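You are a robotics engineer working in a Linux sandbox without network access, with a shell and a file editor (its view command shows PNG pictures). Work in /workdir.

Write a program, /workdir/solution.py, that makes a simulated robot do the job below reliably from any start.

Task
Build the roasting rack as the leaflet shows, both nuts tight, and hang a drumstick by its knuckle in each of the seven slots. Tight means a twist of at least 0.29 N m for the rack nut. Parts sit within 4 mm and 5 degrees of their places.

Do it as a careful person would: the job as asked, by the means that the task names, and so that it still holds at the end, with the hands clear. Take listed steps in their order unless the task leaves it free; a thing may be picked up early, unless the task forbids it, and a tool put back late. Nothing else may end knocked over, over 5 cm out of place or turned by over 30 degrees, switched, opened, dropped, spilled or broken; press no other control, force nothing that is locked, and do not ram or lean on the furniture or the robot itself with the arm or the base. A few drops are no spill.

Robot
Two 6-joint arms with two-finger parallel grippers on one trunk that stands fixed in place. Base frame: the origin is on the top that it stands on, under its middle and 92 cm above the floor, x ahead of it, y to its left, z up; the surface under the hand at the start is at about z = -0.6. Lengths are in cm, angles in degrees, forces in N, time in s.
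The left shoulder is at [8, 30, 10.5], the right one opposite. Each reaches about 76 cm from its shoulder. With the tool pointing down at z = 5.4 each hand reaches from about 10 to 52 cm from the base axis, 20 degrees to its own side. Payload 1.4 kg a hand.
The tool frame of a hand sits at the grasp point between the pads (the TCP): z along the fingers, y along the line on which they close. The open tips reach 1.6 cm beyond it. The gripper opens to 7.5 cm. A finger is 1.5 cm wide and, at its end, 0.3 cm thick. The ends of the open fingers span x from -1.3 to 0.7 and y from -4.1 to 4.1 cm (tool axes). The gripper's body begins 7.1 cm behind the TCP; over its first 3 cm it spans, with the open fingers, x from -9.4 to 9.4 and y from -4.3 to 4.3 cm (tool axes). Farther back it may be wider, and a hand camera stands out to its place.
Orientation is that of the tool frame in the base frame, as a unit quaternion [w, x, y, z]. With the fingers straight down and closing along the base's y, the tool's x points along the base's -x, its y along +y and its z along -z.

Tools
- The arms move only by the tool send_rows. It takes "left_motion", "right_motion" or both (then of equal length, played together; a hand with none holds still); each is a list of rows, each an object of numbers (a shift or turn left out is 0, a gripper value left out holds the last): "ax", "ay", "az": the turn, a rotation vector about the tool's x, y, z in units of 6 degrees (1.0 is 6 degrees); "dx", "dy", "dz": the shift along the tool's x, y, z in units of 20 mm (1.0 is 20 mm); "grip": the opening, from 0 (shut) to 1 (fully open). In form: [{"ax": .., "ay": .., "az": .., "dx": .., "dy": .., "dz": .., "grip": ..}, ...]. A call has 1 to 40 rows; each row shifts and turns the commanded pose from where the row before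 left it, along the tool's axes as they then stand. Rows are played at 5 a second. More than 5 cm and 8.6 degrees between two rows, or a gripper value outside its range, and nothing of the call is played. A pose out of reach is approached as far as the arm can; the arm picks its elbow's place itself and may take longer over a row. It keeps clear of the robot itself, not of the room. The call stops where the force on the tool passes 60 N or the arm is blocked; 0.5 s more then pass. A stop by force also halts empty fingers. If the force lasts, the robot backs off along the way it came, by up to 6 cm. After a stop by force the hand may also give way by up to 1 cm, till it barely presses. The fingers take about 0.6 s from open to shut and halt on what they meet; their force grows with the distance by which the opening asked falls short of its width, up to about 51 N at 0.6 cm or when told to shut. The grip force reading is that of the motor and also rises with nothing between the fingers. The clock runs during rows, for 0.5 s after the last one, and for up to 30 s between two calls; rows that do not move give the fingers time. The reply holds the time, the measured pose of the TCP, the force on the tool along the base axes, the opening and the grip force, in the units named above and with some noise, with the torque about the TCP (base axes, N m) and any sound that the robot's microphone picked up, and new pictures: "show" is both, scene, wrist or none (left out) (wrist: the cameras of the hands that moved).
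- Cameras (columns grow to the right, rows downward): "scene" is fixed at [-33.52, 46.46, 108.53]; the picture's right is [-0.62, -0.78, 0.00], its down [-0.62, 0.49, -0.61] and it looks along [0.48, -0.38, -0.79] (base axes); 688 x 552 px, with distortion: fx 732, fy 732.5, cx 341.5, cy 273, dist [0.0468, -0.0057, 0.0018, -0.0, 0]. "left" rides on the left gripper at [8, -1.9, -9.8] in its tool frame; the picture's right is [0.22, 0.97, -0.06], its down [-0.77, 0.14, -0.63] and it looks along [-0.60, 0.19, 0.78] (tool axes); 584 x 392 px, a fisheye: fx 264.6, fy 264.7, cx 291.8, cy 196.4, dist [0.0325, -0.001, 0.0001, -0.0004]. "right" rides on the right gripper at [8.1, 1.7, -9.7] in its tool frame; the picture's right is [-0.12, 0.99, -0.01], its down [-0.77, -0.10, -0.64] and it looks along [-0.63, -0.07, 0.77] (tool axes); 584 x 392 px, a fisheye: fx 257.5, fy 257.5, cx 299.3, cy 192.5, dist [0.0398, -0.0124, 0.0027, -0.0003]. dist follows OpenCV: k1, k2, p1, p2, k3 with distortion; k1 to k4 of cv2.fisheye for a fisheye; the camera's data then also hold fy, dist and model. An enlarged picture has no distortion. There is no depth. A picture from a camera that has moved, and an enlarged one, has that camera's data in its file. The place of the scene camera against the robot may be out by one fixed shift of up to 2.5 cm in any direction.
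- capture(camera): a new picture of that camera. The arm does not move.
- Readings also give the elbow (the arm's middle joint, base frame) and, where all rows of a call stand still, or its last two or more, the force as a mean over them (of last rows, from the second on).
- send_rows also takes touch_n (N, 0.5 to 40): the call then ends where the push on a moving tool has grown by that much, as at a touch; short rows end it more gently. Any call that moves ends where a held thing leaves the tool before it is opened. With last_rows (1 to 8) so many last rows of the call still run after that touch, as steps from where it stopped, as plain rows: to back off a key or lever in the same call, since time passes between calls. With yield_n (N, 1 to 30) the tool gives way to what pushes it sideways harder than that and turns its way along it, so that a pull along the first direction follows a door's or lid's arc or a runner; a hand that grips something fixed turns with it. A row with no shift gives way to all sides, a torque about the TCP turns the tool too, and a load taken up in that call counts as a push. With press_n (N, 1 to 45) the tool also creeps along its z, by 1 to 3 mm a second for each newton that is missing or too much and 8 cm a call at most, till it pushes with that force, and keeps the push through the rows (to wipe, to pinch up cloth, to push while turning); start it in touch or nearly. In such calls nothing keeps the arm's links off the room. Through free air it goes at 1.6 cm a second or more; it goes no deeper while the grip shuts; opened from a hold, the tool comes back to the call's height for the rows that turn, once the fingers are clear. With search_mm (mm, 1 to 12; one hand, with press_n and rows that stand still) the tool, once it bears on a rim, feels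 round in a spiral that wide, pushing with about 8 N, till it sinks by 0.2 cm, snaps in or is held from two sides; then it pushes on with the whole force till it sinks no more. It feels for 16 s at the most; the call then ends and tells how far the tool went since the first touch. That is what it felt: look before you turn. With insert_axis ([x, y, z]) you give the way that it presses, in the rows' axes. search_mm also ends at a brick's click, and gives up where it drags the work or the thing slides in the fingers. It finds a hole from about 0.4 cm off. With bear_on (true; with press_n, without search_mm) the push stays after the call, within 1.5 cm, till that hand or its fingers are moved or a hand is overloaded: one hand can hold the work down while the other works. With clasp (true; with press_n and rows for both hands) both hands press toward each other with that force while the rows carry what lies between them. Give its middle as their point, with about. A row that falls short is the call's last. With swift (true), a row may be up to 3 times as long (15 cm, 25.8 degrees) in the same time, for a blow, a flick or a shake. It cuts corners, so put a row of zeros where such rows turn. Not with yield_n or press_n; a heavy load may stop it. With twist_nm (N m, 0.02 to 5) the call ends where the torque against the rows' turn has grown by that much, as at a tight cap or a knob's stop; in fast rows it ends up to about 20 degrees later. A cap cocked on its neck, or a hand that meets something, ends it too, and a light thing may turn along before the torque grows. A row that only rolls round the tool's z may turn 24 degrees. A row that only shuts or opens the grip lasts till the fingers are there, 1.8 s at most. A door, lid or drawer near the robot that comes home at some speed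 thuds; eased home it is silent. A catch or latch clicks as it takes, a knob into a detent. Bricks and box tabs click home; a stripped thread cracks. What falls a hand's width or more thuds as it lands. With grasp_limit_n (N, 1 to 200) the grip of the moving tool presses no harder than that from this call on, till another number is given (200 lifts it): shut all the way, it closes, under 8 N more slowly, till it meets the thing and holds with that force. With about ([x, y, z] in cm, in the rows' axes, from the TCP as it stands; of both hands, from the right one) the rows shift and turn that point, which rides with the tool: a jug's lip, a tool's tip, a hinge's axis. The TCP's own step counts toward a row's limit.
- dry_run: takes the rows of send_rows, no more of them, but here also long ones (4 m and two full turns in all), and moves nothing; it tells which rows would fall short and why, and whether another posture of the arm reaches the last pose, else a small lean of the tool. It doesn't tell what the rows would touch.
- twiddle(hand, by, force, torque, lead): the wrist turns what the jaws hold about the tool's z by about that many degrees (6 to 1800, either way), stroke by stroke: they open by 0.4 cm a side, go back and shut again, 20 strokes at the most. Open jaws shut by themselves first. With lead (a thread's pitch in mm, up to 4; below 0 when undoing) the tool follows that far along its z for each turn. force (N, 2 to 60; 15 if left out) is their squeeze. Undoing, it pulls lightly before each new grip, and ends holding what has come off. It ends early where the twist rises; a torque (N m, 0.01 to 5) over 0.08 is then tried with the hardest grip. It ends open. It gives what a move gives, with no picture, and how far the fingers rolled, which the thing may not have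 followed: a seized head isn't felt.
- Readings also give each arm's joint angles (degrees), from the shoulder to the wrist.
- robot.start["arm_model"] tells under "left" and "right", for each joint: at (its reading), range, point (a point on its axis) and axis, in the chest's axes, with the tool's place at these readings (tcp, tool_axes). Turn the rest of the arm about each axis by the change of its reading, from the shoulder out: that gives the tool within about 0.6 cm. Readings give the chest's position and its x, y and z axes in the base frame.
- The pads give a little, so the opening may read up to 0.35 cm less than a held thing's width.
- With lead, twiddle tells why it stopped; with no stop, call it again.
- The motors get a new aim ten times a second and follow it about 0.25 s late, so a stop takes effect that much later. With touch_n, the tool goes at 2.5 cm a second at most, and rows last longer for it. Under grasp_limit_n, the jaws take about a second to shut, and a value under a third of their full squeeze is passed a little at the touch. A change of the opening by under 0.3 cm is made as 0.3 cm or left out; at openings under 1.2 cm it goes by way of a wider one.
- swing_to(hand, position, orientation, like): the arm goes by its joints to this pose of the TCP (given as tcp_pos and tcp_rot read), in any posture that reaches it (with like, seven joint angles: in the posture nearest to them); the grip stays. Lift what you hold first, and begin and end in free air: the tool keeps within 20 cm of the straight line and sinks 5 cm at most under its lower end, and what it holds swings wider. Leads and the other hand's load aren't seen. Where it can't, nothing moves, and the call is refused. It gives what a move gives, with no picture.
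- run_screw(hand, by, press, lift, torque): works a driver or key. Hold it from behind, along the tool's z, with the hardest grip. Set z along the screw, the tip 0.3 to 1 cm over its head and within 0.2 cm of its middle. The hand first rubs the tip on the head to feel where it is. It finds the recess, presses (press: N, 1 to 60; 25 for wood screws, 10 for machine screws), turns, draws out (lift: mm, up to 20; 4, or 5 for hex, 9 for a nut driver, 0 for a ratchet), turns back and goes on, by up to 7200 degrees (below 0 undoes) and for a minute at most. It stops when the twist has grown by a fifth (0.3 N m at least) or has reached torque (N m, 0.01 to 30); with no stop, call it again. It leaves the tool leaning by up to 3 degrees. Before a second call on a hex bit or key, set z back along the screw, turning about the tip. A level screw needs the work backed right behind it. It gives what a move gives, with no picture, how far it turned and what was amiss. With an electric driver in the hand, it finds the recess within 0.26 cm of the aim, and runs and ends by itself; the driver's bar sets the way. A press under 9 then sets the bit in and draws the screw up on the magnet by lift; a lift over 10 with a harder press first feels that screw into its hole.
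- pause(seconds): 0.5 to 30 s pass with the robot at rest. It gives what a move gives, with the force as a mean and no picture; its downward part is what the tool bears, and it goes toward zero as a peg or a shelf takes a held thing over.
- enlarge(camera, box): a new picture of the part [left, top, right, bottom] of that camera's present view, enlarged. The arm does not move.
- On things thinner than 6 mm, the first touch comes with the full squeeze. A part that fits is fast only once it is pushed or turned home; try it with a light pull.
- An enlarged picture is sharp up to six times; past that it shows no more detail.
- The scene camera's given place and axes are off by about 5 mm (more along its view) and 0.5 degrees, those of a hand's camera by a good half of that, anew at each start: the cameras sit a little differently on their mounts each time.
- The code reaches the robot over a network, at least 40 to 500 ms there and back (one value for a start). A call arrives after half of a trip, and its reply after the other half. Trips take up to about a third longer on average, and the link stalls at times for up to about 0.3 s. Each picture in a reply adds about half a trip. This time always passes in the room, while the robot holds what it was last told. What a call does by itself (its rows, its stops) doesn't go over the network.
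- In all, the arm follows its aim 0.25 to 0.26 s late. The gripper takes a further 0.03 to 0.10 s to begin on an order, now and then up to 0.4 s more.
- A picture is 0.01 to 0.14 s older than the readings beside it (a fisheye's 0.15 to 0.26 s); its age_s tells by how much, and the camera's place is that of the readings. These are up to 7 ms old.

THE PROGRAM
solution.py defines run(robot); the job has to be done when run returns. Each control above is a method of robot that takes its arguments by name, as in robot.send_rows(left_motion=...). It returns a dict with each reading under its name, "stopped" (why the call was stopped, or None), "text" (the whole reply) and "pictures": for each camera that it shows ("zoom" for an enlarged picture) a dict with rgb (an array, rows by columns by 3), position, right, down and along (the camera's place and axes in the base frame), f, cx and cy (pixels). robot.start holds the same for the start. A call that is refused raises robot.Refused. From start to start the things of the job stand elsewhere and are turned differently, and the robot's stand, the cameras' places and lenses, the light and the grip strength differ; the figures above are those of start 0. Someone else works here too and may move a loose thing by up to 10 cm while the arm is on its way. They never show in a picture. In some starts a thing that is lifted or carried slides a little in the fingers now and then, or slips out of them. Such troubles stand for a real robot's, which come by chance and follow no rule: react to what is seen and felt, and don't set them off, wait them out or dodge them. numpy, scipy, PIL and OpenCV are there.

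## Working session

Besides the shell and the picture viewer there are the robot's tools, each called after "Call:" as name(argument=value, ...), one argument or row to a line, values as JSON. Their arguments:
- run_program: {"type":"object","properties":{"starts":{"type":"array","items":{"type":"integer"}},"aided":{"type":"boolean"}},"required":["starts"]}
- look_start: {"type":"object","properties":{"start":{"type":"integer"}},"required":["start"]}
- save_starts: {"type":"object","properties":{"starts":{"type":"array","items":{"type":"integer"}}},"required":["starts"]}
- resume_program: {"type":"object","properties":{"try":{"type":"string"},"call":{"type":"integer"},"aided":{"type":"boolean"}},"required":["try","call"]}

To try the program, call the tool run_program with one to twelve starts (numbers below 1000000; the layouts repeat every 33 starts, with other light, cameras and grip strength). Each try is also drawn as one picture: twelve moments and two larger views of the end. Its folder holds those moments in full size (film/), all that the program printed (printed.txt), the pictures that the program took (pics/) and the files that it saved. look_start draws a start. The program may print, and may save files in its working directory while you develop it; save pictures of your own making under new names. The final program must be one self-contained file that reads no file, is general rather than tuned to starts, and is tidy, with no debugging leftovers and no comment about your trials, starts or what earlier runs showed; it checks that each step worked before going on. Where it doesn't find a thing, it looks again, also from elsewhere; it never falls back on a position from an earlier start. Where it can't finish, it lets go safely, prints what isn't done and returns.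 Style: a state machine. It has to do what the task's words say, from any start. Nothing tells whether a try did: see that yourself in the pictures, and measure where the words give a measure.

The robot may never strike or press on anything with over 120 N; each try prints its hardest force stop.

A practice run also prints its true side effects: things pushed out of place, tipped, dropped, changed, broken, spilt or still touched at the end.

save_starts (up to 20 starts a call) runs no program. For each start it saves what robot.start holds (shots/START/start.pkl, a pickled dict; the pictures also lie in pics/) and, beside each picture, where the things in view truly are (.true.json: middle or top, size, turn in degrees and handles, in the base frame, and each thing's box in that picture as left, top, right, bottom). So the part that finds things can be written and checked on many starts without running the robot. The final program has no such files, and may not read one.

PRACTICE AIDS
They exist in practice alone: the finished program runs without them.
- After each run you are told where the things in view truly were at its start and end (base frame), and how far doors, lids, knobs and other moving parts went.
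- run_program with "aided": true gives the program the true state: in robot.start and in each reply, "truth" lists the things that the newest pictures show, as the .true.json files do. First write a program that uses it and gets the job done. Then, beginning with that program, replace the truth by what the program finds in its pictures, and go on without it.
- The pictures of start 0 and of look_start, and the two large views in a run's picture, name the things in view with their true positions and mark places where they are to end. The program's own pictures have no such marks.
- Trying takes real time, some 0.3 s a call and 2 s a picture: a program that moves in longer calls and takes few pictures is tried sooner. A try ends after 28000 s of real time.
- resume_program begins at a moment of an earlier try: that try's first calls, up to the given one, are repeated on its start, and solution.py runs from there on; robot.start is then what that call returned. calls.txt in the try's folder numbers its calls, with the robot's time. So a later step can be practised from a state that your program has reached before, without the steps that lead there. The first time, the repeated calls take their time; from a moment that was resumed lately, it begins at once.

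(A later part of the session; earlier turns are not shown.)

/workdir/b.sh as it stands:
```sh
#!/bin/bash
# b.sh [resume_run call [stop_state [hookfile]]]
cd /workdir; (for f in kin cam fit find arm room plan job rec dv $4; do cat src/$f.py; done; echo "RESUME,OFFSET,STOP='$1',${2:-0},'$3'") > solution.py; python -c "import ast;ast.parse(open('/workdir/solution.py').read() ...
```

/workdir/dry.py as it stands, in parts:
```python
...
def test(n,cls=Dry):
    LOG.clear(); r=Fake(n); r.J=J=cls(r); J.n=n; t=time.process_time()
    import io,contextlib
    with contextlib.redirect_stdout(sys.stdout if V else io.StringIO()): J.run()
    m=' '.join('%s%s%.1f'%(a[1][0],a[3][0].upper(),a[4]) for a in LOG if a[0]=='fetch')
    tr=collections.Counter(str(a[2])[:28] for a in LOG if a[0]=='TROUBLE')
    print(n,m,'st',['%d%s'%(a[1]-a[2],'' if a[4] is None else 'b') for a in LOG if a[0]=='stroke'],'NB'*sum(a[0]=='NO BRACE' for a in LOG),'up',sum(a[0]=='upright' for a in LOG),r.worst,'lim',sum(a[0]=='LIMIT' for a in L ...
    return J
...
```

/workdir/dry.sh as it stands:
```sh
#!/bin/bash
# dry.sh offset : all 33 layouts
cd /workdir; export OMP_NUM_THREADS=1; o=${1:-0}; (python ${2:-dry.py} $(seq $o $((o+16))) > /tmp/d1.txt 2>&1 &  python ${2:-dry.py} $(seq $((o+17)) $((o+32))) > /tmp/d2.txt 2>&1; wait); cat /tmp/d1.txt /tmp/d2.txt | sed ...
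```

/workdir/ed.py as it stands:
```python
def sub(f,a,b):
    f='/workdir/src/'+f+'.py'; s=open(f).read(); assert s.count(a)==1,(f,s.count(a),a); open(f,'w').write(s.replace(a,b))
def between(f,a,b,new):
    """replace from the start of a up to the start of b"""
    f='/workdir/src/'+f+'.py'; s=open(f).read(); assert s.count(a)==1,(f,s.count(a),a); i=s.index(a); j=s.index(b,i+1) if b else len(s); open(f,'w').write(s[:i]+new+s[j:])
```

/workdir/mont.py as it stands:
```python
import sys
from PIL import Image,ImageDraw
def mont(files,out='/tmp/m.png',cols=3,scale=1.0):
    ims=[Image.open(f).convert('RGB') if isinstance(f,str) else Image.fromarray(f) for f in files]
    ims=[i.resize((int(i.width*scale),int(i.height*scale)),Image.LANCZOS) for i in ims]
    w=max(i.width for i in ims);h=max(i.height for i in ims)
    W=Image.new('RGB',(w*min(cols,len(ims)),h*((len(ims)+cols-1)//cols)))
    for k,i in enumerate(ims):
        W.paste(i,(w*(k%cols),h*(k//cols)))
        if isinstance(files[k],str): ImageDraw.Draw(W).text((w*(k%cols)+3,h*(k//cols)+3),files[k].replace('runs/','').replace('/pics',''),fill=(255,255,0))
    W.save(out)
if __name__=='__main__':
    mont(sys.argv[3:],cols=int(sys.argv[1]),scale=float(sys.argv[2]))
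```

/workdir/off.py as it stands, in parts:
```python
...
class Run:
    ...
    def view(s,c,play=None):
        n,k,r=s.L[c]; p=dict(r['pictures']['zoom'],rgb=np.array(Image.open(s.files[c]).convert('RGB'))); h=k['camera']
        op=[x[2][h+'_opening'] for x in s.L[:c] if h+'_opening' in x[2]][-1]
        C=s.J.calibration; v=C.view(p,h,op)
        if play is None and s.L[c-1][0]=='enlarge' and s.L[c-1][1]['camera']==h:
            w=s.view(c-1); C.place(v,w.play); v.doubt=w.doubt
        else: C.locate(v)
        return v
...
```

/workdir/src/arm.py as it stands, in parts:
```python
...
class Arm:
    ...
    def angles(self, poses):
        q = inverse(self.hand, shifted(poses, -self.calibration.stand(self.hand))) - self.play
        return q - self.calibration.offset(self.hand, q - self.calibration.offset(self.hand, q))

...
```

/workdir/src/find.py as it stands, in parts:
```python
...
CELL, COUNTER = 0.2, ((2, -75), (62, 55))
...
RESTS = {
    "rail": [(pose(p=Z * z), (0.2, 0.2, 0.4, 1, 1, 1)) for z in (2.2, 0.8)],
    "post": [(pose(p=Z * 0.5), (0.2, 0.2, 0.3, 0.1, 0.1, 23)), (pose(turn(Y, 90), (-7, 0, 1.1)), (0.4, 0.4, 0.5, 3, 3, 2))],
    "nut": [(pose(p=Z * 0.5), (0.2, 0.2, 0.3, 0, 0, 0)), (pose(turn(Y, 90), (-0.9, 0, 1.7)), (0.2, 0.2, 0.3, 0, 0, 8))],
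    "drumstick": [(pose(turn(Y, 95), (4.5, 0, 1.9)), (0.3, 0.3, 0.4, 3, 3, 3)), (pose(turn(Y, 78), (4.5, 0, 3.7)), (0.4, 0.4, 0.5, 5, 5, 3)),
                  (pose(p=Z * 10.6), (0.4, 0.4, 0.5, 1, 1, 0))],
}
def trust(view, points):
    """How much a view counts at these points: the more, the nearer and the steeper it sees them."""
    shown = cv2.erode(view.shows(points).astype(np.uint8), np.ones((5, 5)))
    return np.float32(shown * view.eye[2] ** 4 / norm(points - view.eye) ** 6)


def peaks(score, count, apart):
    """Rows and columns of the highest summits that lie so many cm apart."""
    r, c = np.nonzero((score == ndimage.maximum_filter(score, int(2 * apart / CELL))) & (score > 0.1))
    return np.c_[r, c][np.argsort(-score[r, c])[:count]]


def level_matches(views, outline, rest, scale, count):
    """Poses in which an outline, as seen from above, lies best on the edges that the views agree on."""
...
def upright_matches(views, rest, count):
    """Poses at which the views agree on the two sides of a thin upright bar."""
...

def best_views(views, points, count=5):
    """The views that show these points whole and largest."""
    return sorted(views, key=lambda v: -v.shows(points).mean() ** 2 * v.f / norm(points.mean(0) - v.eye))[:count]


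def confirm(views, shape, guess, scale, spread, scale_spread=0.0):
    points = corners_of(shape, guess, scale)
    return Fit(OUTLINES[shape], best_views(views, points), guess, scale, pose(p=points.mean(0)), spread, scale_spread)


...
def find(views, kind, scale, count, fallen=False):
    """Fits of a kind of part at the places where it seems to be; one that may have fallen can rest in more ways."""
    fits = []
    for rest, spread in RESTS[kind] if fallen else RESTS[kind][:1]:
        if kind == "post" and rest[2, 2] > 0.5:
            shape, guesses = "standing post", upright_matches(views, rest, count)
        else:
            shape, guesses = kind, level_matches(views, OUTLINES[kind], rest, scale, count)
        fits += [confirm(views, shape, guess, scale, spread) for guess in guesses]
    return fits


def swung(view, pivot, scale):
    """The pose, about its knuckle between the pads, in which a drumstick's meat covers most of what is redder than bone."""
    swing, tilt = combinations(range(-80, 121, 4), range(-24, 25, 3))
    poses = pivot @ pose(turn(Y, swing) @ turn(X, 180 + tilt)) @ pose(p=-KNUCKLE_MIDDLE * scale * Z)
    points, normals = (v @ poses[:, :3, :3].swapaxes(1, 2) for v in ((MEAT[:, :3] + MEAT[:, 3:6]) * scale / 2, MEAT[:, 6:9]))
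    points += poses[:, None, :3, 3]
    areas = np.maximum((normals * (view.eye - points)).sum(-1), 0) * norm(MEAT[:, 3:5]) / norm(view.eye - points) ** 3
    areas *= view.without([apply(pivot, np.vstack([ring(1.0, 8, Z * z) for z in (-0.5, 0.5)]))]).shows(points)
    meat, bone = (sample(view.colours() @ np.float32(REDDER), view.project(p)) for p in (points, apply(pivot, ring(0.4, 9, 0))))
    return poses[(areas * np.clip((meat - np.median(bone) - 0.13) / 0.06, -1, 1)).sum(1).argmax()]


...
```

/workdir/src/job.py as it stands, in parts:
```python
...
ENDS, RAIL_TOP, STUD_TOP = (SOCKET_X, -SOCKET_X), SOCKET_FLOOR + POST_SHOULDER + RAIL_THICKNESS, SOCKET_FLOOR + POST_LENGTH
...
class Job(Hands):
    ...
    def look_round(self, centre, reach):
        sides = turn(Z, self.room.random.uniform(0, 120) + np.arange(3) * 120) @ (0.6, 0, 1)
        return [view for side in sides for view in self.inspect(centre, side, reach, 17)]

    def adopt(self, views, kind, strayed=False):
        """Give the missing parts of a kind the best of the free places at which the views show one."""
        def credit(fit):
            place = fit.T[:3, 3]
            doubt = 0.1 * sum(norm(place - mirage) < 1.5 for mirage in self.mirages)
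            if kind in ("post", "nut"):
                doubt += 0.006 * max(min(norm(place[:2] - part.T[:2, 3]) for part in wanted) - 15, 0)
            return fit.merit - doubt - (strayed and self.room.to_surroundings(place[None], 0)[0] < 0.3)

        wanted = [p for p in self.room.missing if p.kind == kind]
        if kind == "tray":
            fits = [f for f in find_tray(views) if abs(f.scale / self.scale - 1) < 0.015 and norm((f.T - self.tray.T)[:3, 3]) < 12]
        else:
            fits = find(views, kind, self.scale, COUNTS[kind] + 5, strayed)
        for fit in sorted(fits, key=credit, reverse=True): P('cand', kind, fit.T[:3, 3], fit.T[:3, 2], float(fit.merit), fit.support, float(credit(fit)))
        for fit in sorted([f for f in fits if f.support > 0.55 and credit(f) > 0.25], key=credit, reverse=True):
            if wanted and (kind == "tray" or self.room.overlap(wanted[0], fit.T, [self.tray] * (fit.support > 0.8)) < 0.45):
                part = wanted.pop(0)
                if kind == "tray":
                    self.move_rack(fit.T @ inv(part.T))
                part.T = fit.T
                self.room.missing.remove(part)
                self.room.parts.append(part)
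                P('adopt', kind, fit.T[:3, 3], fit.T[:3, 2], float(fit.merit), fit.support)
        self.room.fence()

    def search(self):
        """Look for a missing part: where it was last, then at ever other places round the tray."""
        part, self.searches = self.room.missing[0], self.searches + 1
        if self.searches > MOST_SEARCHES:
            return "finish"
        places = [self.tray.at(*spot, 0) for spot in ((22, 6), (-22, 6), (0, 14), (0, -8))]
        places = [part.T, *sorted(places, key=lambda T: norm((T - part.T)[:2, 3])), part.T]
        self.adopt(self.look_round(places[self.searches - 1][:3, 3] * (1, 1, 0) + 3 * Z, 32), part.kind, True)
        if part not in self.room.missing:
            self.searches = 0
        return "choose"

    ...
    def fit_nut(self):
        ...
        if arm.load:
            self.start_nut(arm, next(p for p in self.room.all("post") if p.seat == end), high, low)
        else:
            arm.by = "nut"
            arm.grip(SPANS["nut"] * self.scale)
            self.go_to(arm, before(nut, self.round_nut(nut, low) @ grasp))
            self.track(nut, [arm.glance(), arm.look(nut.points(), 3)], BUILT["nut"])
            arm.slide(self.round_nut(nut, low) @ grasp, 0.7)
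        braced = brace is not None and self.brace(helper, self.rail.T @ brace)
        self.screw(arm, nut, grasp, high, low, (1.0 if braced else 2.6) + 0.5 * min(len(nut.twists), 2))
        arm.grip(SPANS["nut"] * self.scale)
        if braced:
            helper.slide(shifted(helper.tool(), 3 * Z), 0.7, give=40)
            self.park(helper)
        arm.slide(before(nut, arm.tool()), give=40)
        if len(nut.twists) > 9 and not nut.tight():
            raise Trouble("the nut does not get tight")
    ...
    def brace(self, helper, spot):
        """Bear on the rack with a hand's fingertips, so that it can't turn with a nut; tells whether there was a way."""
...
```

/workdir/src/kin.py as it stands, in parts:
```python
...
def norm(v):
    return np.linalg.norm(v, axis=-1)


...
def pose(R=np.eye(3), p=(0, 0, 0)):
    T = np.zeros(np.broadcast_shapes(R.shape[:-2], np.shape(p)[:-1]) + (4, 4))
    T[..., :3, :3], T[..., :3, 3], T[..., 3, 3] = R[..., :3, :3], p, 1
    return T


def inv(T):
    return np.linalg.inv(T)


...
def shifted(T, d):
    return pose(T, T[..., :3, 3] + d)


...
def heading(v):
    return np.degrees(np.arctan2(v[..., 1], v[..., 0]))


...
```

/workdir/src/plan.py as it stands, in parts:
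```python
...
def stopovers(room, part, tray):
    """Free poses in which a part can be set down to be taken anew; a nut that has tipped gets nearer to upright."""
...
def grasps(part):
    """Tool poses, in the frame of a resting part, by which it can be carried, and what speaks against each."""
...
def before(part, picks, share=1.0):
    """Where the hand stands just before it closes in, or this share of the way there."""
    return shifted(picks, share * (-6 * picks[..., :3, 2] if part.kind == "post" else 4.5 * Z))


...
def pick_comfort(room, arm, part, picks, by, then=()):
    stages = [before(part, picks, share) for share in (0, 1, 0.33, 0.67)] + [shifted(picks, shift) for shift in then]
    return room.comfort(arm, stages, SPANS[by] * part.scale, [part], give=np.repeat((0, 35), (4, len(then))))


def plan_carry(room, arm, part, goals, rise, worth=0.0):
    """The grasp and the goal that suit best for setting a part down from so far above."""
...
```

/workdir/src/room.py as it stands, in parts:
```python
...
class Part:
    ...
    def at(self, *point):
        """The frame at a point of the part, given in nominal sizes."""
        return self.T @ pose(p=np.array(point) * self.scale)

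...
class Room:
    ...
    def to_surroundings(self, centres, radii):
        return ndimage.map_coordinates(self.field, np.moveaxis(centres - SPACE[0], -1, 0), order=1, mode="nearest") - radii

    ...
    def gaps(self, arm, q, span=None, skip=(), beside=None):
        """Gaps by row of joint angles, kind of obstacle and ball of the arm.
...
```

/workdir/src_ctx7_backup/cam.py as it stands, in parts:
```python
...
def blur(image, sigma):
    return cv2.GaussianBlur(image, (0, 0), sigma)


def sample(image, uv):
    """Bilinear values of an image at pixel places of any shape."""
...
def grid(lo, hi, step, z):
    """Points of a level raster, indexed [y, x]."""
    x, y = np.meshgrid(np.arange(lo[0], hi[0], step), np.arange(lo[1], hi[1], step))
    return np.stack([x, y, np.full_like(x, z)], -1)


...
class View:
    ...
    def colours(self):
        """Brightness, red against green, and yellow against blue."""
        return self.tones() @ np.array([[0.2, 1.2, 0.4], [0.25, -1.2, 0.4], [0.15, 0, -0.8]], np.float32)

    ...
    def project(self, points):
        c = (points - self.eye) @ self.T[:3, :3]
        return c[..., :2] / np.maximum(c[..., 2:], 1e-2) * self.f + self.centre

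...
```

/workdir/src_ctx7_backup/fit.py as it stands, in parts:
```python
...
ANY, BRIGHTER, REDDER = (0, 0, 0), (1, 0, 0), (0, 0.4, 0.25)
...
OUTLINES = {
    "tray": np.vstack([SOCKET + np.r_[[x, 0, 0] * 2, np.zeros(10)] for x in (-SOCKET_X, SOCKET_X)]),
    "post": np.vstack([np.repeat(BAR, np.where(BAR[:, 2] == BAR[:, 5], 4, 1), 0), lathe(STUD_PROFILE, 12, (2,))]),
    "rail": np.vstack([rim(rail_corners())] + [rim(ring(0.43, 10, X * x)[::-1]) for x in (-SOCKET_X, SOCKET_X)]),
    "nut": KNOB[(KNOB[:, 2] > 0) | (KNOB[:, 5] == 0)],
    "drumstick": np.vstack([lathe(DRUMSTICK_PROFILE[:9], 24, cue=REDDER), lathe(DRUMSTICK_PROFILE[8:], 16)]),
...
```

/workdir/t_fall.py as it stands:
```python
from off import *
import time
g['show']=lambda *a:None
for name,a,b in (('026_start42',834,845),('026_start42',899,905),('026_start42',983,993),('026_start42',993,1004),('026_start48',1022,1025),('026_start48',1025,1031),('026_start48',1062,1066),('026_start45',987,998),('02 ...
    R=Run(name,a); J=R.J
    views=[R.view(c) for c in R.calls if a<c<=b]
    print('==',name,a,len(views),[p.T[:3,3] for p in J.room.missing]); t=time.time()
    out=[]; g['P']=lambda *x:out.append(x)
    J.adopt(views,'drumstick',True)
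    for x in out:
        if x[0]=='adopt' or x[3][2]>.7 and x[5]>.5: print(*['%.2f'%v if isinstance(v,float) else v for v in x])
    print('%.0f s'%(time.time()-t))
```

View /tmp/m.png

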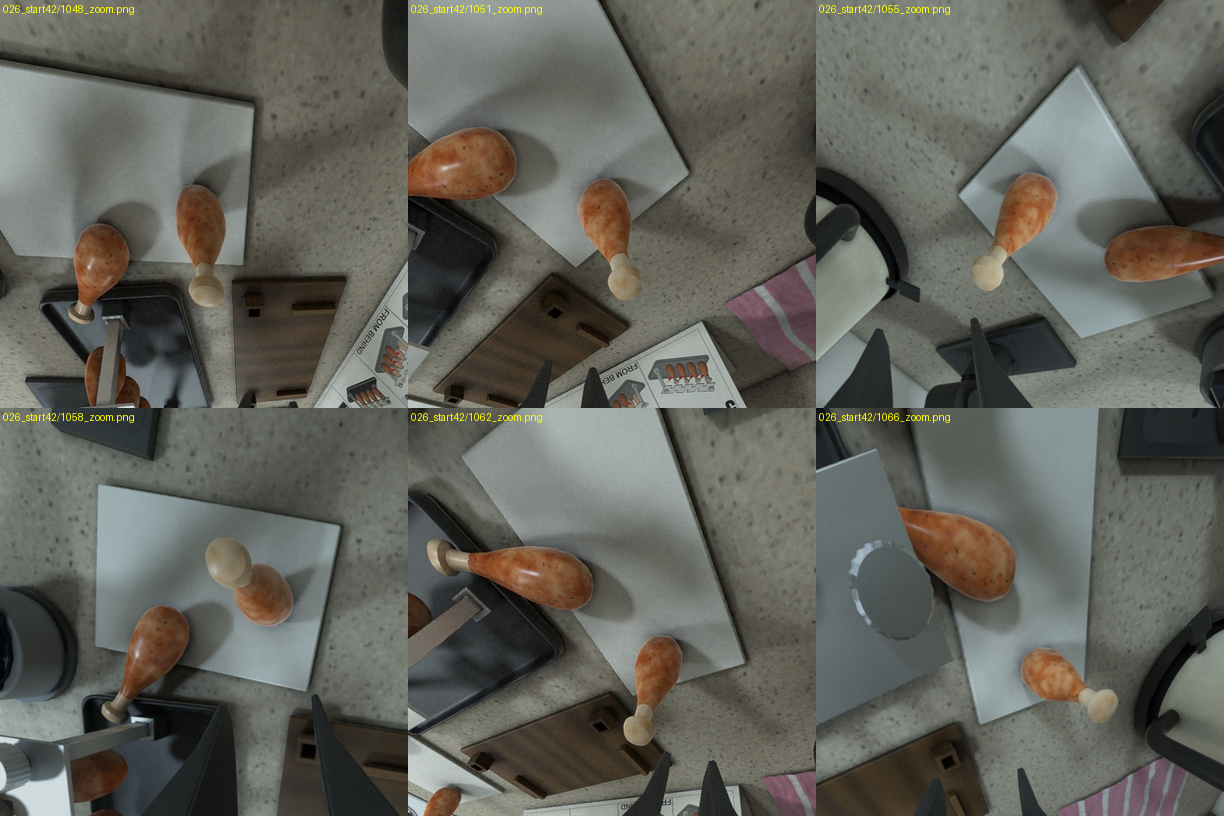

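```bash
cd /workdir && sed -n 96,200p src/fit.py; cat > a_.py <<'E'
from off import *
for name,a,b in (('026_start42',983,993),('026_start42',993,1004),('026_start48',1025,1031)):
    R=Run(name,a); J=R.J
    views=[R.view(c) for c in R.calls if a<c<=b]
    rest,spread=RESTS['drumstick'][2]; print(J.scale)
    for G in level_matches(views,OUTLINES['drumstick'],rest,J.scale,5):
        f=confirm(views,'drumstick',G,J.scale,spread); print(G[:3,3],f.T[:3,3],f.support,f.merit)
E
python a_.py
```

```text
def edge_strength(slopes, along, cue):
    """From 0 to 1: how clearly these colour slopes make an edge that runs in the given direction."""
    u, v = along[..., :1], along[..., 1:]
    across, lengthwise = slopes[..., :3] * v - slopes[..., 3:] * u, slopes[..., :3] * u + slopes[..., 3:] * v
    contrast = np.maximum(np.where(cue.any(-1), (across * cue).sum(-1) - abs((lengthwise * cue).sum(-1)),
                                   norm(across) - 1.5 * norm(lengthwise)), 0)
    return contrast / (contrast + 0.06)


class Fit:
    """A part's pose, found by laying its outline on the edges in some views.

    The spread says how far it may lie from the guess: three shifts and three turns in the given frame.
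    The support is the share of the outline that lies on an edge."""

    def __init__(self, outline, views, guess, scale, frame, spread, scale_spread=0.0):
        self.outline, self.views, self.guess, self.frame = outline, views, guess, frame
        self.first_scale, self.spread = scale, np.maximum(np.r_[spread, scale_spread], 1e-5)
        self.T, self.scale, self.support, self.merit, self.pieces = guess, scale, 0.0, -1.0, 0
        for start in self.candidates():
            self.refine(start)

    def placed(self, x):
        return self.frame @ pose(turn(x[..., 3:6]), x[..., :3]) @ inv(self.frame) @ self.guess

    def candidates(self):
        """The guess, and the best few of many poses around it."""
        x = np.random.default_rng(0).uniform(-2, 2, (1500, 7)) * self.spread * (1, 1, 1, 1, 1, 1, 0)
        poses, score = self.placed(x), np.zeros(len(x))
        levers = norm(np.cross(apply(inv(self.frame) @ self.guess, self.outline[:, :3])[:, None], np.eye(3))).mean(0)
        reach = self.spread[:6] * np.r_[1, 1, 1, np.radians(levers)]
        coarse = float(np.clip(np.sort(reach)[-3:].mean() / 3, 0.04, 0.25))
        for view in self.views:
            ends, cue = visible_edges(self.outline, self.guess, self.scale, view)
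            if len(ends):
                every = 1 + len(ends) // 80
                uv = view.project(np.einsum("mij,nkj->mnki", poses[:, :3, :3], ends[::every]) + poses[:, None, None, :3, 3])
                slopes = view.slopes(uv.mean(2), coarse * np.median(view.magnification(apply(self.guess, ends))))
                score += edge_strength(slopes, unit(uv[:, :, 1] - uv[:, :, 0]), cue[::every]).sum(1) * every
        chosen = [np.zeros(7)]
        for k in np.argsort(-score)[:60]:
            if len(chosen) < 5 and min(norm((x[k] - c)[:6] / self.spread[:6] * reach) for c in chosen) > 2 * coarse:
                chosen.append(x[k])
        return chosen

    def matches(self, view, x, reach):
        """For each visible piece: how far off the nearest edge is, how clear it is, and how the piece moves with x."""
        T, scale = self.placed(x), self.first_scale * (1 + x[6])
        ends, cue = visible_edges(self.outline, T, scale, view)
        middle, uv = ends.mean(1), view.project(apply(T, ends))
        size, along = view.magnification(apply(T, middle)), unit(uv[:, 1] - uv[:, 0])
        if not len(ends):
            return np.zeros(0), np.zeros(0), np.zeros(0), np.zeros((0, 9))
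        across, grain = along[:, ::-1] * (1, -1), 0.02 + 0.7 / size
        offsets = np.linspace(-1, 1, 21) * (reach + 2 * grain)[:, None]
        spots = uv[:, :1] + (uv[:, 1:] - uv[:, :1]) * np.linspace(0.15, 0.85, 4)[:, None]
        spots = spots[:, None] + (offsets * size[:, None])[..., None, None] * across[:, None, None]
        strength = edge_strength(view.slopes(spots, np.median(size) * (reach / 10 + 0.01)).mean(2), along[:, None], cue[:, None])
        peaks = strength[:, 1:-1] * (strength[:, 1:-1] >= np.maximum(strength[:, :-2], strength[:, 2:]))
        n, k = np.arange(len(ends)), 1 + (peaks * np.exp(-np.linspace(-0.9, 0.9, 19) ** 2)).argmax(1)
        before, top, after = strength[n, k - 1], strength[n, k], strength[n, k + 1]
        between = np.clip(0.5 * (before - after) / np.minimum(before + after - 2 * top, -1e-9), -0.5, 0.5)
        nudges = np.diag([1e-3] * 3 + [1e-2] * 3 + [1e-4])
        moved = [view.project(apply(P, middle * (1 + d[6]))) for P, d in zip(self.placed(x + nudges), nudges)]
        J = ((moved - view.project(apply(T, middle))) * across).sum(-1).T / np.diag(nudges) / size[:, None]
        return offsets[n, k] + between * (offsets[:, 1] - offsets[:, 0]), peaks[n, k - 1], grain, np.c_[J, across]

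    def refine(self, start):
        """Draw the outline onto the edges, each view being allowed a small shift; keep the result if it is the best."""
        apart = any(norm(v.eye - self.views[0].eye) > 0.1 for v in self.views)
        spread = np.r_[self.spread, np.repeat([v.doubt if apart else 1e-4 for v in self.views], 2)]
        x = np.r_[start, np.zeros(2 * len(self.views))]
        for reach in (0.35, 0.25, 0.15, 0.08, 0.04, 0.02):
            H, g, agreement = np.diag(spread ** -2.0), -x / spread ** 2, []
            for k, view in enumerate(self.views):
                own = np.r_[:7, 7 + 2 * k, 8 + 2 * k]
                off, clarity, grain, J = self.matches(view, x[:7], reach + norm(x[own[7:]]))
                off = off - J[:, 7:] @ x[own[7:]]
                agreement.append(clarity / (1 + (off / (1.5 * grain + reach / 2)) ** 2) ** 2)
                weighted = J.T * agreement[-1] / (1.5 * grain) ** 2
                H[np.ix_(own, own)] += weighted @ J
                g[own] += weighted @ off
            x += np.linalg.solve(H, g)
        agreement = np.concatenate(agreement)
        merit = (agreement.sum() - 0.1 * ((x / spread) ** 2).sum()) / (len(agreement) + 5)
        if merit > self.merit and len(agreement):
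            self.T, self.scale, self.merit = self.placed(x[:7]), self.first_scale * (1 + x[6]), merit
            self.support, self.pieces = float((agreement > 0.2).mean()), len(agreement)


def refit(outline, views, guess, scale, frame, spread, wider=4):
    """A fit near the guess or, where that is clearly better, so many times farther from it."""
    near = Fit(outline, views, guess, scale, frame, spread)
    if near.support > 0.85:
        return near
    far = Fit(outline, views, guess, scale, frame, np.multiply(spread, wider))
    far = Fit(outline, views, far.T, scale, frame, spread)
    return far if far.support > near.support + 0.1 else near
1.0457327674419554
[ 39.  -37.4  10.6] [ 38.81 -37.27   9.82] 0.17582417582417584 0.11087631347579872
[ 29.6 -13.   10.6] [ 29.16 -12.87  10.7 ] 0.17672413793103448 0.09906170255921343
[32.4 -1.  10.6] [32.09 -0.72  9.69] 0.15915915915915915 0.08362564898602375
[37.  -6.8 10.6] [36.65 -6.59 10.02] 0.12562814070351758 0.0988942327831992
[15.6  7.8 10.6] [15.7   7.53 10.54] 0.14775725593667546 0.08812575129613053
1.0457327674419554
[26.8 10.2 10.6] [26.34 10.27 10.27] 0.3565459610027855 0.18830603662012643
[49.   7.8 10.6] [48.72  7.89 10.19] 0.1347517730496454 0.08756908755877
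[ 31.2 -18.6  10.6] [ 30.74 -18.85   9.77] 0.1452991452991453 0.08128638240779885
[22.2  6.4 10.6] [22.49  7.   10.97] 0.17794486215538846 0.10414357149175815
[ 44.8 -35.   10.6] [ 44.3  -35.25  10.42] 0.06862745098039216 0.048341949189889044
1.0508665458134623
[ 26.2 -47.6  10.6] [ 26.21 -47.23   9.8 ] 0.1320754716981132 0.07826847007155574
[ 15.  -47.2  10.6] [ 14.55 -47.32   9.51] 0.5241379310344828 0.28814441144937686
[ 30.  -43.4  10.6] [ 29.   -43.2   11.41] 0.19444444444444445 0.09622647784774081
[ 41.8 -68.4  10.6] [ 41.63 -68.21  10.86] 0.14465408805031446 0.09681875215436077
[ 28.4 -73.6  10.6] [ 28.52 -73.33   9.93] 0.12149532710280374 0.09186423370177953
```

```bash
cd /workdir && cat > /tmp/e.py <<'E'
from ed import *
sub('find','''def best_views(''','''def red_matches(views, rest, count):
    """Poses at which the views agree on something red that rises from the counter."""
    floor, score, weights = grid(*COUNTER, CELL, 0), 0, 1e-4
    for view in views:
        redness = view.colours() @ np.float32(REDDER)
        red = np.float32(redness > np.median(redness) + 0.15)
        for points in (floor + 2.5 * Z, floor + 5 * Z):
            score, weights = score + trust(view, points) * sample(red, view.project(points)), weights + trust(view, points)
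    return [shifted(rest, floor[r, c]) for r, c in peaks(blur(score / weights, 5), count, 2.2)]


def best_views(''')
between('find','''    for rest, spread in RESTS[kind] if fallen''','def swung','''    for rest, spread in RESTS[kind] if fallen else RESTS[kind][:1]:
        if kind == "post" and rest[2, 2] > 0.7:
            shape, guesses = "standing post", upright_matches(views, rest, count)
        elif kind == "drumstick" and rest[2, 2] > 0.7:
            shape, guesses = kind, red_matches(views, pose(p=rest[:3, 3] * scale), count)
        else:
            shape, guesses = kind, level_matches(views, OUTLINES[kind], rest, scale, count)
        if fallen:
            guesses = [confirm(views, shape, guess, scale, spread).T for guess in guesses]
        fits += [confirm(views, shape, guess, scale, spread) for guess in guesses]
    return fits


''')
sub('find','(pose(p=Z * 10.6), (0.4, 0.4, 0.5, 1, 1, 0))','(pose(p=Z * 10.8), (0.5, 0.5, 0.3, 6, 6, 0))')
E
python /tmp/e.py; python t_fall.py
```

```text
== 026_start42 834 6 [array([18.8 , 10.86, 16.39])]
adopt drumstick [13.95 -2.01  2.46] [-0.39 -0.92 -0.05] 0.52 0.84
19 s
== 026_start42 899 4 [array([ 22.64, -40.28,  15.93])]
adopt drumstick [ 28.34 -53.42   1.56] [ 0.44 -0.88 -0.18] 0.50 0.82
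16 s
== 026_start42 983 6 [array([25.58, 11.97, 16.02])]
cand drumstick [ 43.41 -35.98  11.85] [-0.01  0.13  0.99] 0.54 0.94 0.54
cand drumstick [25.27 11.07 11.69] [-0.  0.  1.] 0.45 0.79 0.45
adopt drumstick [ 43.41 -35.98  11.85] [-0.01  0.13  0.99] 0.54 0.94
21 s
== 026_start42 993 6 [array([25.58, 11.97, 16.02])]
cand drumstick [25.28 11.08 11.68] [-0.  0.  1.] 0.42 0.72 0.42
cand drumstick [ 16.45 -13.55  11.45] [0.17 0.15 0.97] 0.31 0.55 0.31
adopt drumstick [25.28 11.08 11.68] [-0.  0.  1.] 0.42 0.72
22 s
== 026_start48 1022 2 [array([ 15.34, -46.57,  20.28])]
cand drumstick [ 15.25 -46.54  11.4 ] [ 0.02 -0.01  1.  ] 0.47 0.86 0.47
adopt drumstick [ 15.25 -46.54  11.4 ] [ 0.02 -0.01  1.  ] 0.47 0.86
10 s
== 026_start48 1025 4 [array([ 15.34, -46.57,  20.28])]
cand drumstick [ 15.4  -45.7   11.64] [0. 0. 1.] 0.31 0.62 0.31
adopt drumstick [ 15.4  -45.7   11.64] [0. 0. 1.] 0.31 0.62
19 s
== 026_start48 1062 2 [array([ 15.34, -46.57,  20.28])]
cand drumstick [ 15.56 -46.19  11.83] [0.01 0.   1.  ] 0.49 0.81 0.49
adopt drumstick [ 15.56 -46.19  11.83] [0.01 0.   1.  ] 0.49 0.81
11 s
== 026_start45 987 6 [array([15.68, -6.41, 13.46]), array([18.57,  4.23, 13.41]), array([19.83,  9.66, 13.45])]
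adopt drumstick [ 5.75 -3.4   2.93] [-0.97  0.23 -0.09] 0.40 0.65
adopt drumstick [7.28 7.15 1.27] [-0.92  0.19 -0.34] 0.37 0.61
adopt drumstick [ 8.71 11.61  1.3 ] [-0.91  0.21 -0.34] 0.33 0.56
28 s
== 026_start45 998 6 [array([19.83,  9.66, 13.45])]
29 s
```

```bash
cd /workdir && cat > /tmp/e.py <<'E'
from ed import *
between('job','    def adopt(','        wanted = [p for p in self.room.missing','''    def adopt(self, views, kind, near=None):
        """Give the missing parts of a kind the best free places at which the views show one; strayed ones are sought near a point."""
        def credit(fit):
            place = fit.T[:3, 3]
            doubt = 0.1 * sum(norm(place - mirage) < 1.5 for mirage in self.mirages)
            if kind in ("post", "nut"):
                doubt += 0.006 * max(min(norm(place[:2] - part.T[:2, 3]) for part in wanted) - 15, 0)
            if near is not None:
                doubt += norm((place - near)[:2]) > 25 or self.room.to_surroundings(place[None], 0)[0] < 0.3
            return fit.merit - doubt

''')
sub('job','COUNTS[kind] + 5, strayed)','COUNTS[kind] + 5, near is not None)')
sub('job','''        self.adopt(self.look_round(places[self.searches - 1][:3, 3] * (1, 1, 0) + 3 * Z, 32), part.kind, True)
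''','''        centre = places[self.searches - 1][:3, 3] * (1, 1, 0) + 3 * Z
        self.adopt(self.look_round(centre, 32), part.kind, centre)
''')
sub('job','braced = brace is not None and self.brace(','braced = brace is not None and nut.failures < 3 and self.brace(')
E
python /tmp/e.py; ./b.sh; sleep 200; cat /tmp/dry.txt; cat dry.py
```

```text
Traceback (most recent call last):
 File "/workdir/dry.py", line 90, in <module>
 for n in sys.argv[1:]: test(int(n))
 ~~~~^^^^^^^^
 File "/workdir/dry.py", line 83, in test
 with contextlib.redirect_stdout(sys.stdout if V else io.StringIO()): J.run()
 ~~~~~^^
 File "<string>", line 1655, in run
 File "<string>", line 1826, in stand_post
 File "<string>", line 1786, in take
 File "<string>", line 1562, in fetch
 File "/workdir/dry.py", line 75, in seize
 s.by=by; Job.seize(s,plan,by); a=plan.arm; a.alpha=lean_of(a.hold[:3,2]); a.lam=s.rnd.choice([2,10,20,40])
 ~~~~~~~~~^^^^^^^^^^^
 File "<string>", line 1534, in seize
 File "<string>", line 1463, in go_to
 File "<string>", line 1459, in travel
 File "<string>", line 1456, in park
 File "/workdir/dry.py", line 37, in sweep
 G=J.room.gaps(s,q,beside=J.room.other(s).aim[None]).min((0,2)); s.robot.worst=np.minimum(s.robot.worst,G)
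 ~~~~~~~~~~^^^^^^^^^^^^^^^^^
ValueError: operands could not be broadcast together with shapes (5,) (6,) 
Traceback (most recent call last):
 File "/workdir/dry.py", line 90, in <module>
 for n in sys.argv[1:]: test(int(n))
 ~~~~^^^^^^^^
 File "/workdir/dry.py", line 83, in test
 with contextlib.redirect_stdout(sys.stdout if V else io.StringIO()): J.run()
 ~~~~~^^
 File "<string>", line 1655, in run
 File "<string>", line 1826, in stand_post
 File "<string>", line 1786, in take
 File "<string>", line 1562, in fetch
 File "/workdir/dry.py", line 75, in seize
 s.by=by; Job.seize(s,plan,by); a=plan.arm; a.alpha=lean_of(a.hold[:3,2]); a.lam=s.rnd.choice([2,10,20,40])
 ~~~~~~~~~^^^^^^^^^^^
 File "<string>", line 1534, in seize
 File "<string>", line 1463, in go_to
 File "<string>", line 1459, in travel
 File "<string>", line 1456, in park
 File "/workdir/dry.py", line 37, in sweep
 G=J.room.gaps(s,q,beside=J.room.other(s).aim[None]).min((0,2)); s.robot.worst=np.minimum(s.robot.worst,G)
 ~~~~~~~~~~^^^^^^^^^^^^^^^^^
ValueError: operands could not be broadcast together with shapes (5,) (6,) 
# dry.py starts... : run the state machine on a perfect kinematic robot with true part poses (no vision)
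import sys,json,glob,pickle,time,os
import numpy as np
np.set_printoptions(precision=1,suppress=True,linewidth=200)
exec(''.join(open('/workdir/src/%s.py'%x).read() for x in 'kin cam fit find arm room plan job'.split()))
V=int(os.environ.get('V',0)); LOG=[]
def P(*a):
    LOG.append(a)
    if V and a[0] not in('fast','wrench','above','below','miss','open','held','seen','home','pushed'): print(*['%.2f'%x if isinstance(x,float) else x for x in a])
def checkpoint(*a): pass
class Fake:
    class Refused(Exception): pass
    def __init__(s,n):
        s.start=pickle.load(open(f'/workdir/shots/{n%33}/start.pkl','rb')); s.T={h:forward(h,np.array([0,-8,82,84,0,0.])) for h in SIDE}; s.op={h:7.5 for h in SIDE}
        s.rows=0; s.worst=np.full(5,9.)
    def reply(s):
        r=dict(stopped=None,text='')
        for h in SIDE:
            x,y,z,w=Rotation.from_matrix(s.T[h][:3,:3]).as_quat()
            r.update({h+'_tcp_pos':s.T[h][:3,3],h+'_tcp_rot':[w,x,y,z],h+'_opening':s.op[h],h+'_finger_force':2,h+'_wrist_force':[0,0,0],h+'_ft_torque':[0,0,.6 if hasattr(s,'J') and s.J.part and s.J.part.turns>5.5 else .06]})
        return r
    def send_rows(s,swift,grasp_limit_n,**m):
        (k,rows),=m.items(); h=k[:-7]
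        for row in rows:
            s.T[h]=s.T[h]@pose(turn(np.array([row['ax'],row['ay'],row['az']])*6),np.array([row['dx'],row['dy'],row['dz']])*2); s.rows+=1
            if 'grip' in row: s.op[h]=row['grip']*7.5 or WIDTHS[getattr(s.J,'by','nut') if s.J.part.kind=='drumstick' else s.J.part.kind]*s.J.scale
            q=inverse(h,s.T[h])
            if slack(q)<-2.5: P('LIMIT',h,q)
        return s.reply()
class NoView:
    def __getattr__(s,n): return lambda *a,**k:s
Arm.glance=Arm.look=lambda s,*a:NoView()
best_views=lambda v,*a:v
_sweep=Arm.sweep
def sweep(s,way):
    J=s.robot.J; c=np.vstack([s.aim,way]); q=np.vstack([np.linspace(a,b,12) for a,b in zip(c,c[1:])])
    G=J.room.gaps(s,q,beside=J.room.other(s).aim[None]).min((0,2)); s.robot.worst=np.minimum(s.robot.worst,G)
    if G.min()<0: P('TIGHT',s.hand,J.state,G)
    if len(way)>1: P('vias',len(way)-1,int(effort(c[1:],c[:-1]).sum()),int(effort(c[0],c[-1])))
    if s.load and s.by=='knuckle':
        for x in q: swing(s,s.tool(x))
    _sweep(s,way)
Arm.sweep=sweep
def swing(a,tool):
    g=lean_of(tool[2,:3]); lam=max(a.lam,12) if a.squeeze>3 else a.lam; a.alpha=np.clip(a.alpha,g-lam,g+lam)
class Dry(Job):
    def rise(s):
        
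        for a in s.arms: a.reply=a.robot.reply(); a.aim=a.sent=a.q
        n=s.n; th={}; rnd=s.rnd=np.random.default_rng(n)
        for f in glob.glob(f'/workdir/shots/{n%33}/pics/*.true.json'):
            for t in json.load(open(f))['things']: th[t['name'],tuple(t['centre'])]=t
        s.calibration.errors=s.calibration.errors+np.tile(ERROR_SPREAD*np.r_[np.ones(6),np.zeros(15)],2)*rnd.normal(0,1,42)
        tr=next(t for t in th.values() if t['name']=='drip tray'); s.scale=k=tr['size'][0]/29.2; z0=tr['foot_top_z'][0]
        floor=grid(*SPACE,1.0,0); s.room.tall=0*floor[...,0]
        for t in th.values():
            c=np.array(t['centre'])-z0*Z; nm=t['name']
            if nm=='kettle': s.room.tall=25.*(np.minimum(norm(floor[...,:2]-c[:2])-10,norm(floor[...,:2]-t['handles'][0][:2])-4)<0)
            if 'yaw' not in t: continue
            R=turn(Z,t['yaw']); lo,hi=np.array(t['foot_top_z'])-z0
            if nm=='drip tray': p=s.tray=Part('tray',pose(R,c*(1,1,0)),k); p.seat=0
            elif nm=='slotted rail': p=s.rail=Part('rail',pose(R@turn(Z,180*rnd.integers(2)),(*c[:2],hi)),k)
            elif nm in('rack post','rack nut'): p=Part(nm[5:],pose(R,(*c[:2],lo)),k)
            elif nm=='chicken drumstick': p=Part('drumstick',pose(turn(Z,t['yaw']-90)@turn(Y,95),c)@pose(p=4.55*k*Z),k)
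            else: continue
            s.room.parts.append(p)
        for arm in s.arms: arm.rest[0]=SIDE[arm.hand]*np.clip(1.5*(SIDE[arm.hand]*s.tray.T[1,3]-6),0,40)
        s.room.fence(); s.setup(); return 'choose'
    def setup(s): pass
    def track(s,*a,**k): pass
    def grips(s,*a): return True
    def search(s):
        s.room.parts.append(s.room.missing.pop(0)); return 'choose'
    def seize(s,plan,by):
        s.by=by; Job.seize(s,plan,by); a=plan.arm; a.alpha=lean_of(a.hold[:3,2]); a.lam=s.rnd.choice([2,10,20,40])
    def check_hold(s,arm,views): pass
    def past_load(s,arm,views): return views
    def check_swing(s,arm,views):
        swing(arm,arm.tool()); T=leaning(0,arm.alpha,np.zeros(3),0.); arm.hold=inv(T)@dangle(T,arm.grasped); return True
def test(n,cls=Dry):
    LOG.clear(); r=Fake(n); r.J=J=cls(r); J.n=n; t=time.process_time()
    import io,contextlib
    with contextlib.redirect_stdout(sys.stdout if V else io.StringIO()): J.run()
    m=' '.join('%s%s%.1f'%(a[1][0],a[3][0].upper(),a[4]) for a in LOG if a[0]=='fetch')
    tr=collections.Counter(str(a[2])[:28] for a in LOG if a[0]=='TROUBLE')
    print(n,m,'st',['%d%s'%(a[1]-a[2],'' if a[4] is None else 'b') for a in LOG if a[0]=='stroke'],'NB'*sum(a[0]=='NO BRACE' for a in LOG),'up',sum(a[0]=='upright' for a in LOG),r.worst,'lim',sum(a[0]=='LIMIT' for a in LOG),'%ds'%(time.process_time()-t),dict(tr) or '',flush=True)
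    return J
MOST_TROUBLES=6; FRICTION=FRICTION*0
if __name__=='__main__':
    for n in sys.argv[1:]: test(int(n))
```

```bash
cd /workdir && sed -i 's/np.full(5,9.)/np.full(6,9.)/; s/^class NoView:/class NoView:\n    doubt=0.03/' dry.py && time ./dry.sh
```

```text
0 rL0.9 kR0.1 st ['190b', '160b'] up 16 [0.6 0.3 2.6 2.8 1.4 0.9] 18s 
1 rR1.0 rR0.8 st ['120b', '150b'] up 18 [ 1.2 -0.2 2.5 2.9 1.5 2.7] 28s 
2 pL0.5 rR0.9 kL0.3 st ['90b', '110b'] up 17 [ 1.3 -0.7 2.5 1.6 2. 1.8] 25s 
3 rR1.0 rL0.9 kL0.1 st ['130b', '150b'] up 19 [ 1.2 -0.1 2.5 5.4 1.8 1.1] 21s 
4 rL1.0 rR1.0 st ['190b', '180b'] up 16 [1. 0.4 2.7 1.7 1.5 4.1] 25s 
5 rR1.0 st ['190b', '190b'] up 15 [ 1.3 -0.1 2.7 2. 1.1 1.3] 19s 
6 rR1.0 st ['150b', '160b'] up 17 [ 1.3 -0.8 2.8 1.6 1.9 3.1] 23s 
7 rR0.9 kL0.4 st ['120b', '140b'] up 16 [ 1.4 -0.2 2.5 2.2 3.3 1.8] 20s 
8 rL0.9 st ['150b', '150b'] up 16 [ 1.1 -0.4 2.6 6. 2.6 1.3] 15s 
9 pL0.5 rR1.0 rR0.7 kR0.6 st ['110b', '110b'] up 18 [ 1. -0.4 2.3 0.5 1.5 1.3] 25s 
10 rL1.0 rR1.0 st ['180b', '180b'] up 15 [ 1. -0.2 2.7 3.1 3.2 3.6] 24s 
11 rR0.9 kR0.5 st ['100b', '150b'] up 18 [ 0.9 -0.6 2.4 4.5 3.1 2.3] 21s 
12 rL0.9 kR0.3 st ['170b', '190b'] up 14 [ 1.1 -0.2 2.2 3.2 1.5 0.9] 16s 
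13 rR1.0 rR1.0 st ['180b', '170b'] up 14 [1.1 0.4 2.6 3.8 1.9 2.2] 24s 
14 rR1.0 rR0.7 st ['180b', '130b'] up 17 [ 1.3 -1.2 2.7 1.9 2.4 2.7] 21s 
15 pL0.1 rR0.9 st ['130b', '140b'] up 19 [1.2 0. 2.4 0.6 2.8 2.4] 21s 
16 pL0.1 rR0.9 rR0.7 kL0.4 st ['90b', '140b'] up 18 [1.3 0.2 2.1 0. 0.5 1. ] 23s 
17 pL0.6 rR1.0 kL0.3 st ['150b', '120b'] up 16 [ 0.9 -0.4 2.8 1.4 0.9 2.1] 22s 
18 rR0.9 st ['150b', '150b'] up 14 [ 0.9 -0.1 2.6 4.1 1.3 1.2] 16s 
19 rR1.0 st ['180b', '150b'] up 16 [ 1.3 -0.3 2.8 3.1 2.5 3.2] 18s 
20 rR1.0 st ['210b', '160b'] up 17 [1.1 0.6 2.2 1.9 2.4 2.5] 20s 
21 rR1.0 st ['180b', '200b'] up 16 [ 0.7 -0. 2.6 2.9 1.9 2.9] 19s 
22 rR0.9 st ['120b', '150b'] up 17 [ 1.1 -0.5 2.7 2.5 1.3 2.6] 23s 
23 rL1.0 rR0.8 kL0.4 dL0.8 kL0.6 st ['130b', '110b'] up 17 [ 1.4 -0.5 2.5 5.2 3. 2.3] 26s 
24 rR1.0 kR0.3 kR0.2 st ['180b', '170'] up 20 [ 0.7 -0.4 2.7 2.6 5.4 2.4] 17s 
25 rL1.0 rR0.7 dR-0.0 st ['160b', '140b'] up 16 [ 1.3 -0.7 2. 3.7 1.5 0.2] 25s 
26 rR0.9 rR0.7 st ['190b', '200'] up 14 [0.9 0.5 2.8 4.4 6.9 2.1] 19s 
27 rL0.9 st ['160b', '150b'] up 18 [ 0.9 -0.3 2.6 2.4 0.7 0.9] 19s 
28 rR1.0 st ['180b', '160b'] up 15 [ 1. -0.1 2.8 3. 1.2 2.7] 16s 
29 rR1.0 kR0.6 st ['180b', '180b'] up 15 [ 1.2 -0. 2.4 2.3 1.2 4. ] 19s 
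30 rL1.0 st ['150b', '160b'] up 17 [ 1.4 -0.3 2.1 4.4 1.4 1.9] 18s 
31 rR1.0 rR1.0 st ['170b', '150'] up 15 [ 1.3 -0.6 2.6 2.1 4.2 4.9] 24s 
32 st [] up 0 [ 1.4 -0.3 4.1 9. 9. 5.5] 4s {'no hand can move the rail': 6}
real	6m17.480s
user	11m27.515s
sys	0m1.507s
```

```bash
cd /workdir && cat > a_.py <<'E'
import dry
from dry import *
J=test(32); room=J.room; part=J.rail; tray=J.tray
print(part.T[:3,3],heading(part.T[:3,0]),heading(tray.T[:3,0]),tray.T[:3,3])
for arm in J.arms:
    holds,against=grasps(part); picks=part.T@holds
    c=pick_comfort(room,arm,part,picks,'rail')
    for k in np.argsort(against-c)[:6]:
        q=arm.angles(np.array([before(part,picks[k],s) for s in (0,1)]))
        print(arm.hand,k,'%.2f %.2f'%(c[k],against[k]),q.round().ravel(),room.gaps(arm,np.nan_to_num(q),5.25*J.scale,[part]).min(2).ravel())
print([a for a in LOG if a[0]=='ease'][:2])
E
python a_.py
```

```text
32 pR1.0 pR1.0 st []  up 0 [ 1.4 -0.3  4.1  9.   9.   5.5] lim 0 4s {'no hand can move the rail': 6}
[ 43.2 -34.7   2.4] 79.0 -97.0 [ 21.5 -32.5   0. ]
left 7 -7.50 0.03 [ -59.   nan   nan   nan   nan -130.  -59.   nan   nan   nan   nan -130.] [ 5.  -1.6 22.7 44.4 59.3 -6.   5.  -1.6 22.7 44.4 59.3 -6. ]
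left 10 -7.50 0.03 [ -57.   nan   nan   nan   nan -134.  -57.   nan   nan   nan   nan -134.] [ 5.  -1.6 22.7 44.5 59.2 -6.   5.  -1.6 22.7 44.5 59.2 -6. ]
left 25 -7.50 0.03 [-61.  nan  nan  nan  nan  53. -61.  nan  nan  nan  nan  53.] [ 5.   1.5 22.7 44.4 59.3 -6.   5.   1.5 22.7 44.4 59.3 -6. ]
left 28 -7.50 0.03 [-63.  nan  nan  nan  nan  52. -63.  nan  nan  nan  nan  52.] [ 5.   1.4 22.7 44.3 59.3 -6.   5.   1.4 22.7 44.3 59.3 -6. ]
left 31 -7.50 0.07 [-65.  nan  nan  nan  nan  50. -65.  nan  nan  nan  nan  50.] [ 5.   1.3 22.7 44.3 59.4 -6.   5.   1.3 22.7 44.3 59.4 -6. ]
left 22 -7.50 0.07 [-59.  nan  nan  nan  nan  52. -59.  nan  nan  nan  nan  52.] [ 5.   1.6 22.7 44.4 59.3 -6.   5.   1.6 22.7 44.4 59.3 -6. ]
right 25 1.00 0.03 [ -7.  21. 102.  37.  -1.  -5.  -7.  19.  95.  47.  -1.  -5.] [ 5.   7.5  0.4 49.5 53.  17.5  5.   7.5  4.9 49.5 51.5 16.4]
right 28 1.00 0.03 [ -6.  14. 115.  22.  -1.  -6.  -6.  10. 108.  32.  -1.  -6.] [ 3.4  8.9  0.4 49.6 51.9 17.8  5.   8.9  4.9 49.7 50.4 17.1]
right 31 1.00 0.07 [ -6.   8. 127.   6.  -2.  -5.  -6.   3. 121.  16.  -2.  -5.] [ 1.7  9.3  0.5 49.7 51.1 17.7  5.   9.5  5.  49.8 49.5 17.1]
right 22 1.00 0.07 [-7. 30. 88. 52.  0. -5. -7. 28. 81. 62.  0. -5.] [ 5.   4.8  0.4 49.7 54.4 16.2  5.   5.9  4.9 49.7 53.  14.5]
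right 27 1.00 0.12 [-12.   3. 127.  20.   1.  -1. -12.  -0. 120.  31.   1.  -1.] [ 3.4  9.5  0.4 50.3 52.6 12.9  5.   9.5  4.9 50.4 51.1 12.6]
right 26 1.00 0.12 [ -1.  12. 114.  34.  -3. -11.  -1.   9. 107.  44.  -3. -11.] [ 3.6  9.1  0.4 48.2 48.4 14.4  5.   9.3  4.9 48.1 46.9 13.9]
[('ease', 'rail', -10.78469412053692, 0.8050405176827221, -9.68539292203118, array([ 21.5, -32.5,   2.4]), array([0., 0., 1.])), ('ease', 'rail', -10.838802405616617, 0.9271100779484086, -9.382557192956648, array([ 23.3, -34.9,   2.4]), array([0., 0., 1.]))]
```

```bash
cd /workdir && cat > a_.py <<'E'
import dry
from dry import *
J=test(32); room=J.room; part=J.rail; tray=J.tray; arm=J.arms[1]
stops=stopovers(room,part,tray); T0=part.T
print(len(stops))
for S in stops:
    part.T=S; on=plan_carry(room,arm,part,tray.at(0,0,RAIL_TOP)[None],3.5).merit; part.T=T0
    c=plan_carry(room,arm,part,S[None],4).merit
    D=inv(tray.T)@S
    if on>-5 or c>-5: print('%.0f'%heading(D[:3,0]),D[:3,3],'on %.2f carry %.2f'%(on,c))
E
python a_.py | head -70
```

```text
32 pR1.0 pR1.0 st []  up 0 [ 1.4 -0.3  4.1  9.   9.   5.5] lim 0 4s {'no hand can move the rail': 6}
28
45 [-5.1 -2.1  2.4] on 0.09 carry -10.46
45 [-3.   0.   2.4] on 0.76 carry -10.52
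45 [-0.9  2.1  2.4] on 1.29 carry -9.73
45 [-2.1 -2.1  2.4] on 0.58 carry -9.74
45 [0.  0.  2.4] on 1.23 carry -10.00
45 [2.1 2.1 2.4] on 1.69 carry -9.92
45 [5.1 2.1 2.4] on 1.21 carry -9.98
120 [ 4.5 -2.6  2.4] on -9.94 carry 0.42
135 [-0.9 -2.1  2.4] on -9.51 carry 0.89
135 [-5.1  2.1  2.4] on -9.47 carry 1.83
135 [ 2.1 -2.1  2.4] on -9.49 carry 0.81
135 [0.  0.  2.4] on -9.57 carry 1.57
135 [-2.1  2.1  2.4] on -9.57 carry 1.61
135 [ 5.1 -2.1  2.4] on -9.77 carry 0.74
-135 [-0.9  2.1  2.4] on -10.19 carry 1.69
-135 [-3.   0.   2.4] on -9.61 carry 1.25
-135 [-5.1 -2.1  2.4] on -10.04 carry 0.47
-135 [2.1 2.1 2.4] on -10.28 carry 1.45
-135 [0.  0.  2.4] on -10.16 carry 1.94
-135 [-2.1 -2.1  2.4] on -9.41 carry 1.44
-135 [5.1 2.1 2.4] on -9.47 carry 1.27
-60 [ 4.5 -2.6  2.4] on -0.04 carry -10.90
-45 [-5.1  2.1  2.4] on 0.49 carry -9.87
-45 [-0.9 -2.1  2.4] on 0.57 carry -9.63
-45 [-2.1  2.1  2.4] on 1.43 carry -9.81
-45 [0.  0.  2.4] on 1.80 carry -10.93
-45 [ 2.1 -2.1  2.4] on 0.88 carry -10.63
-45 [ 5.1 -2.1  2.4] on -0.61 carry -10.90
```

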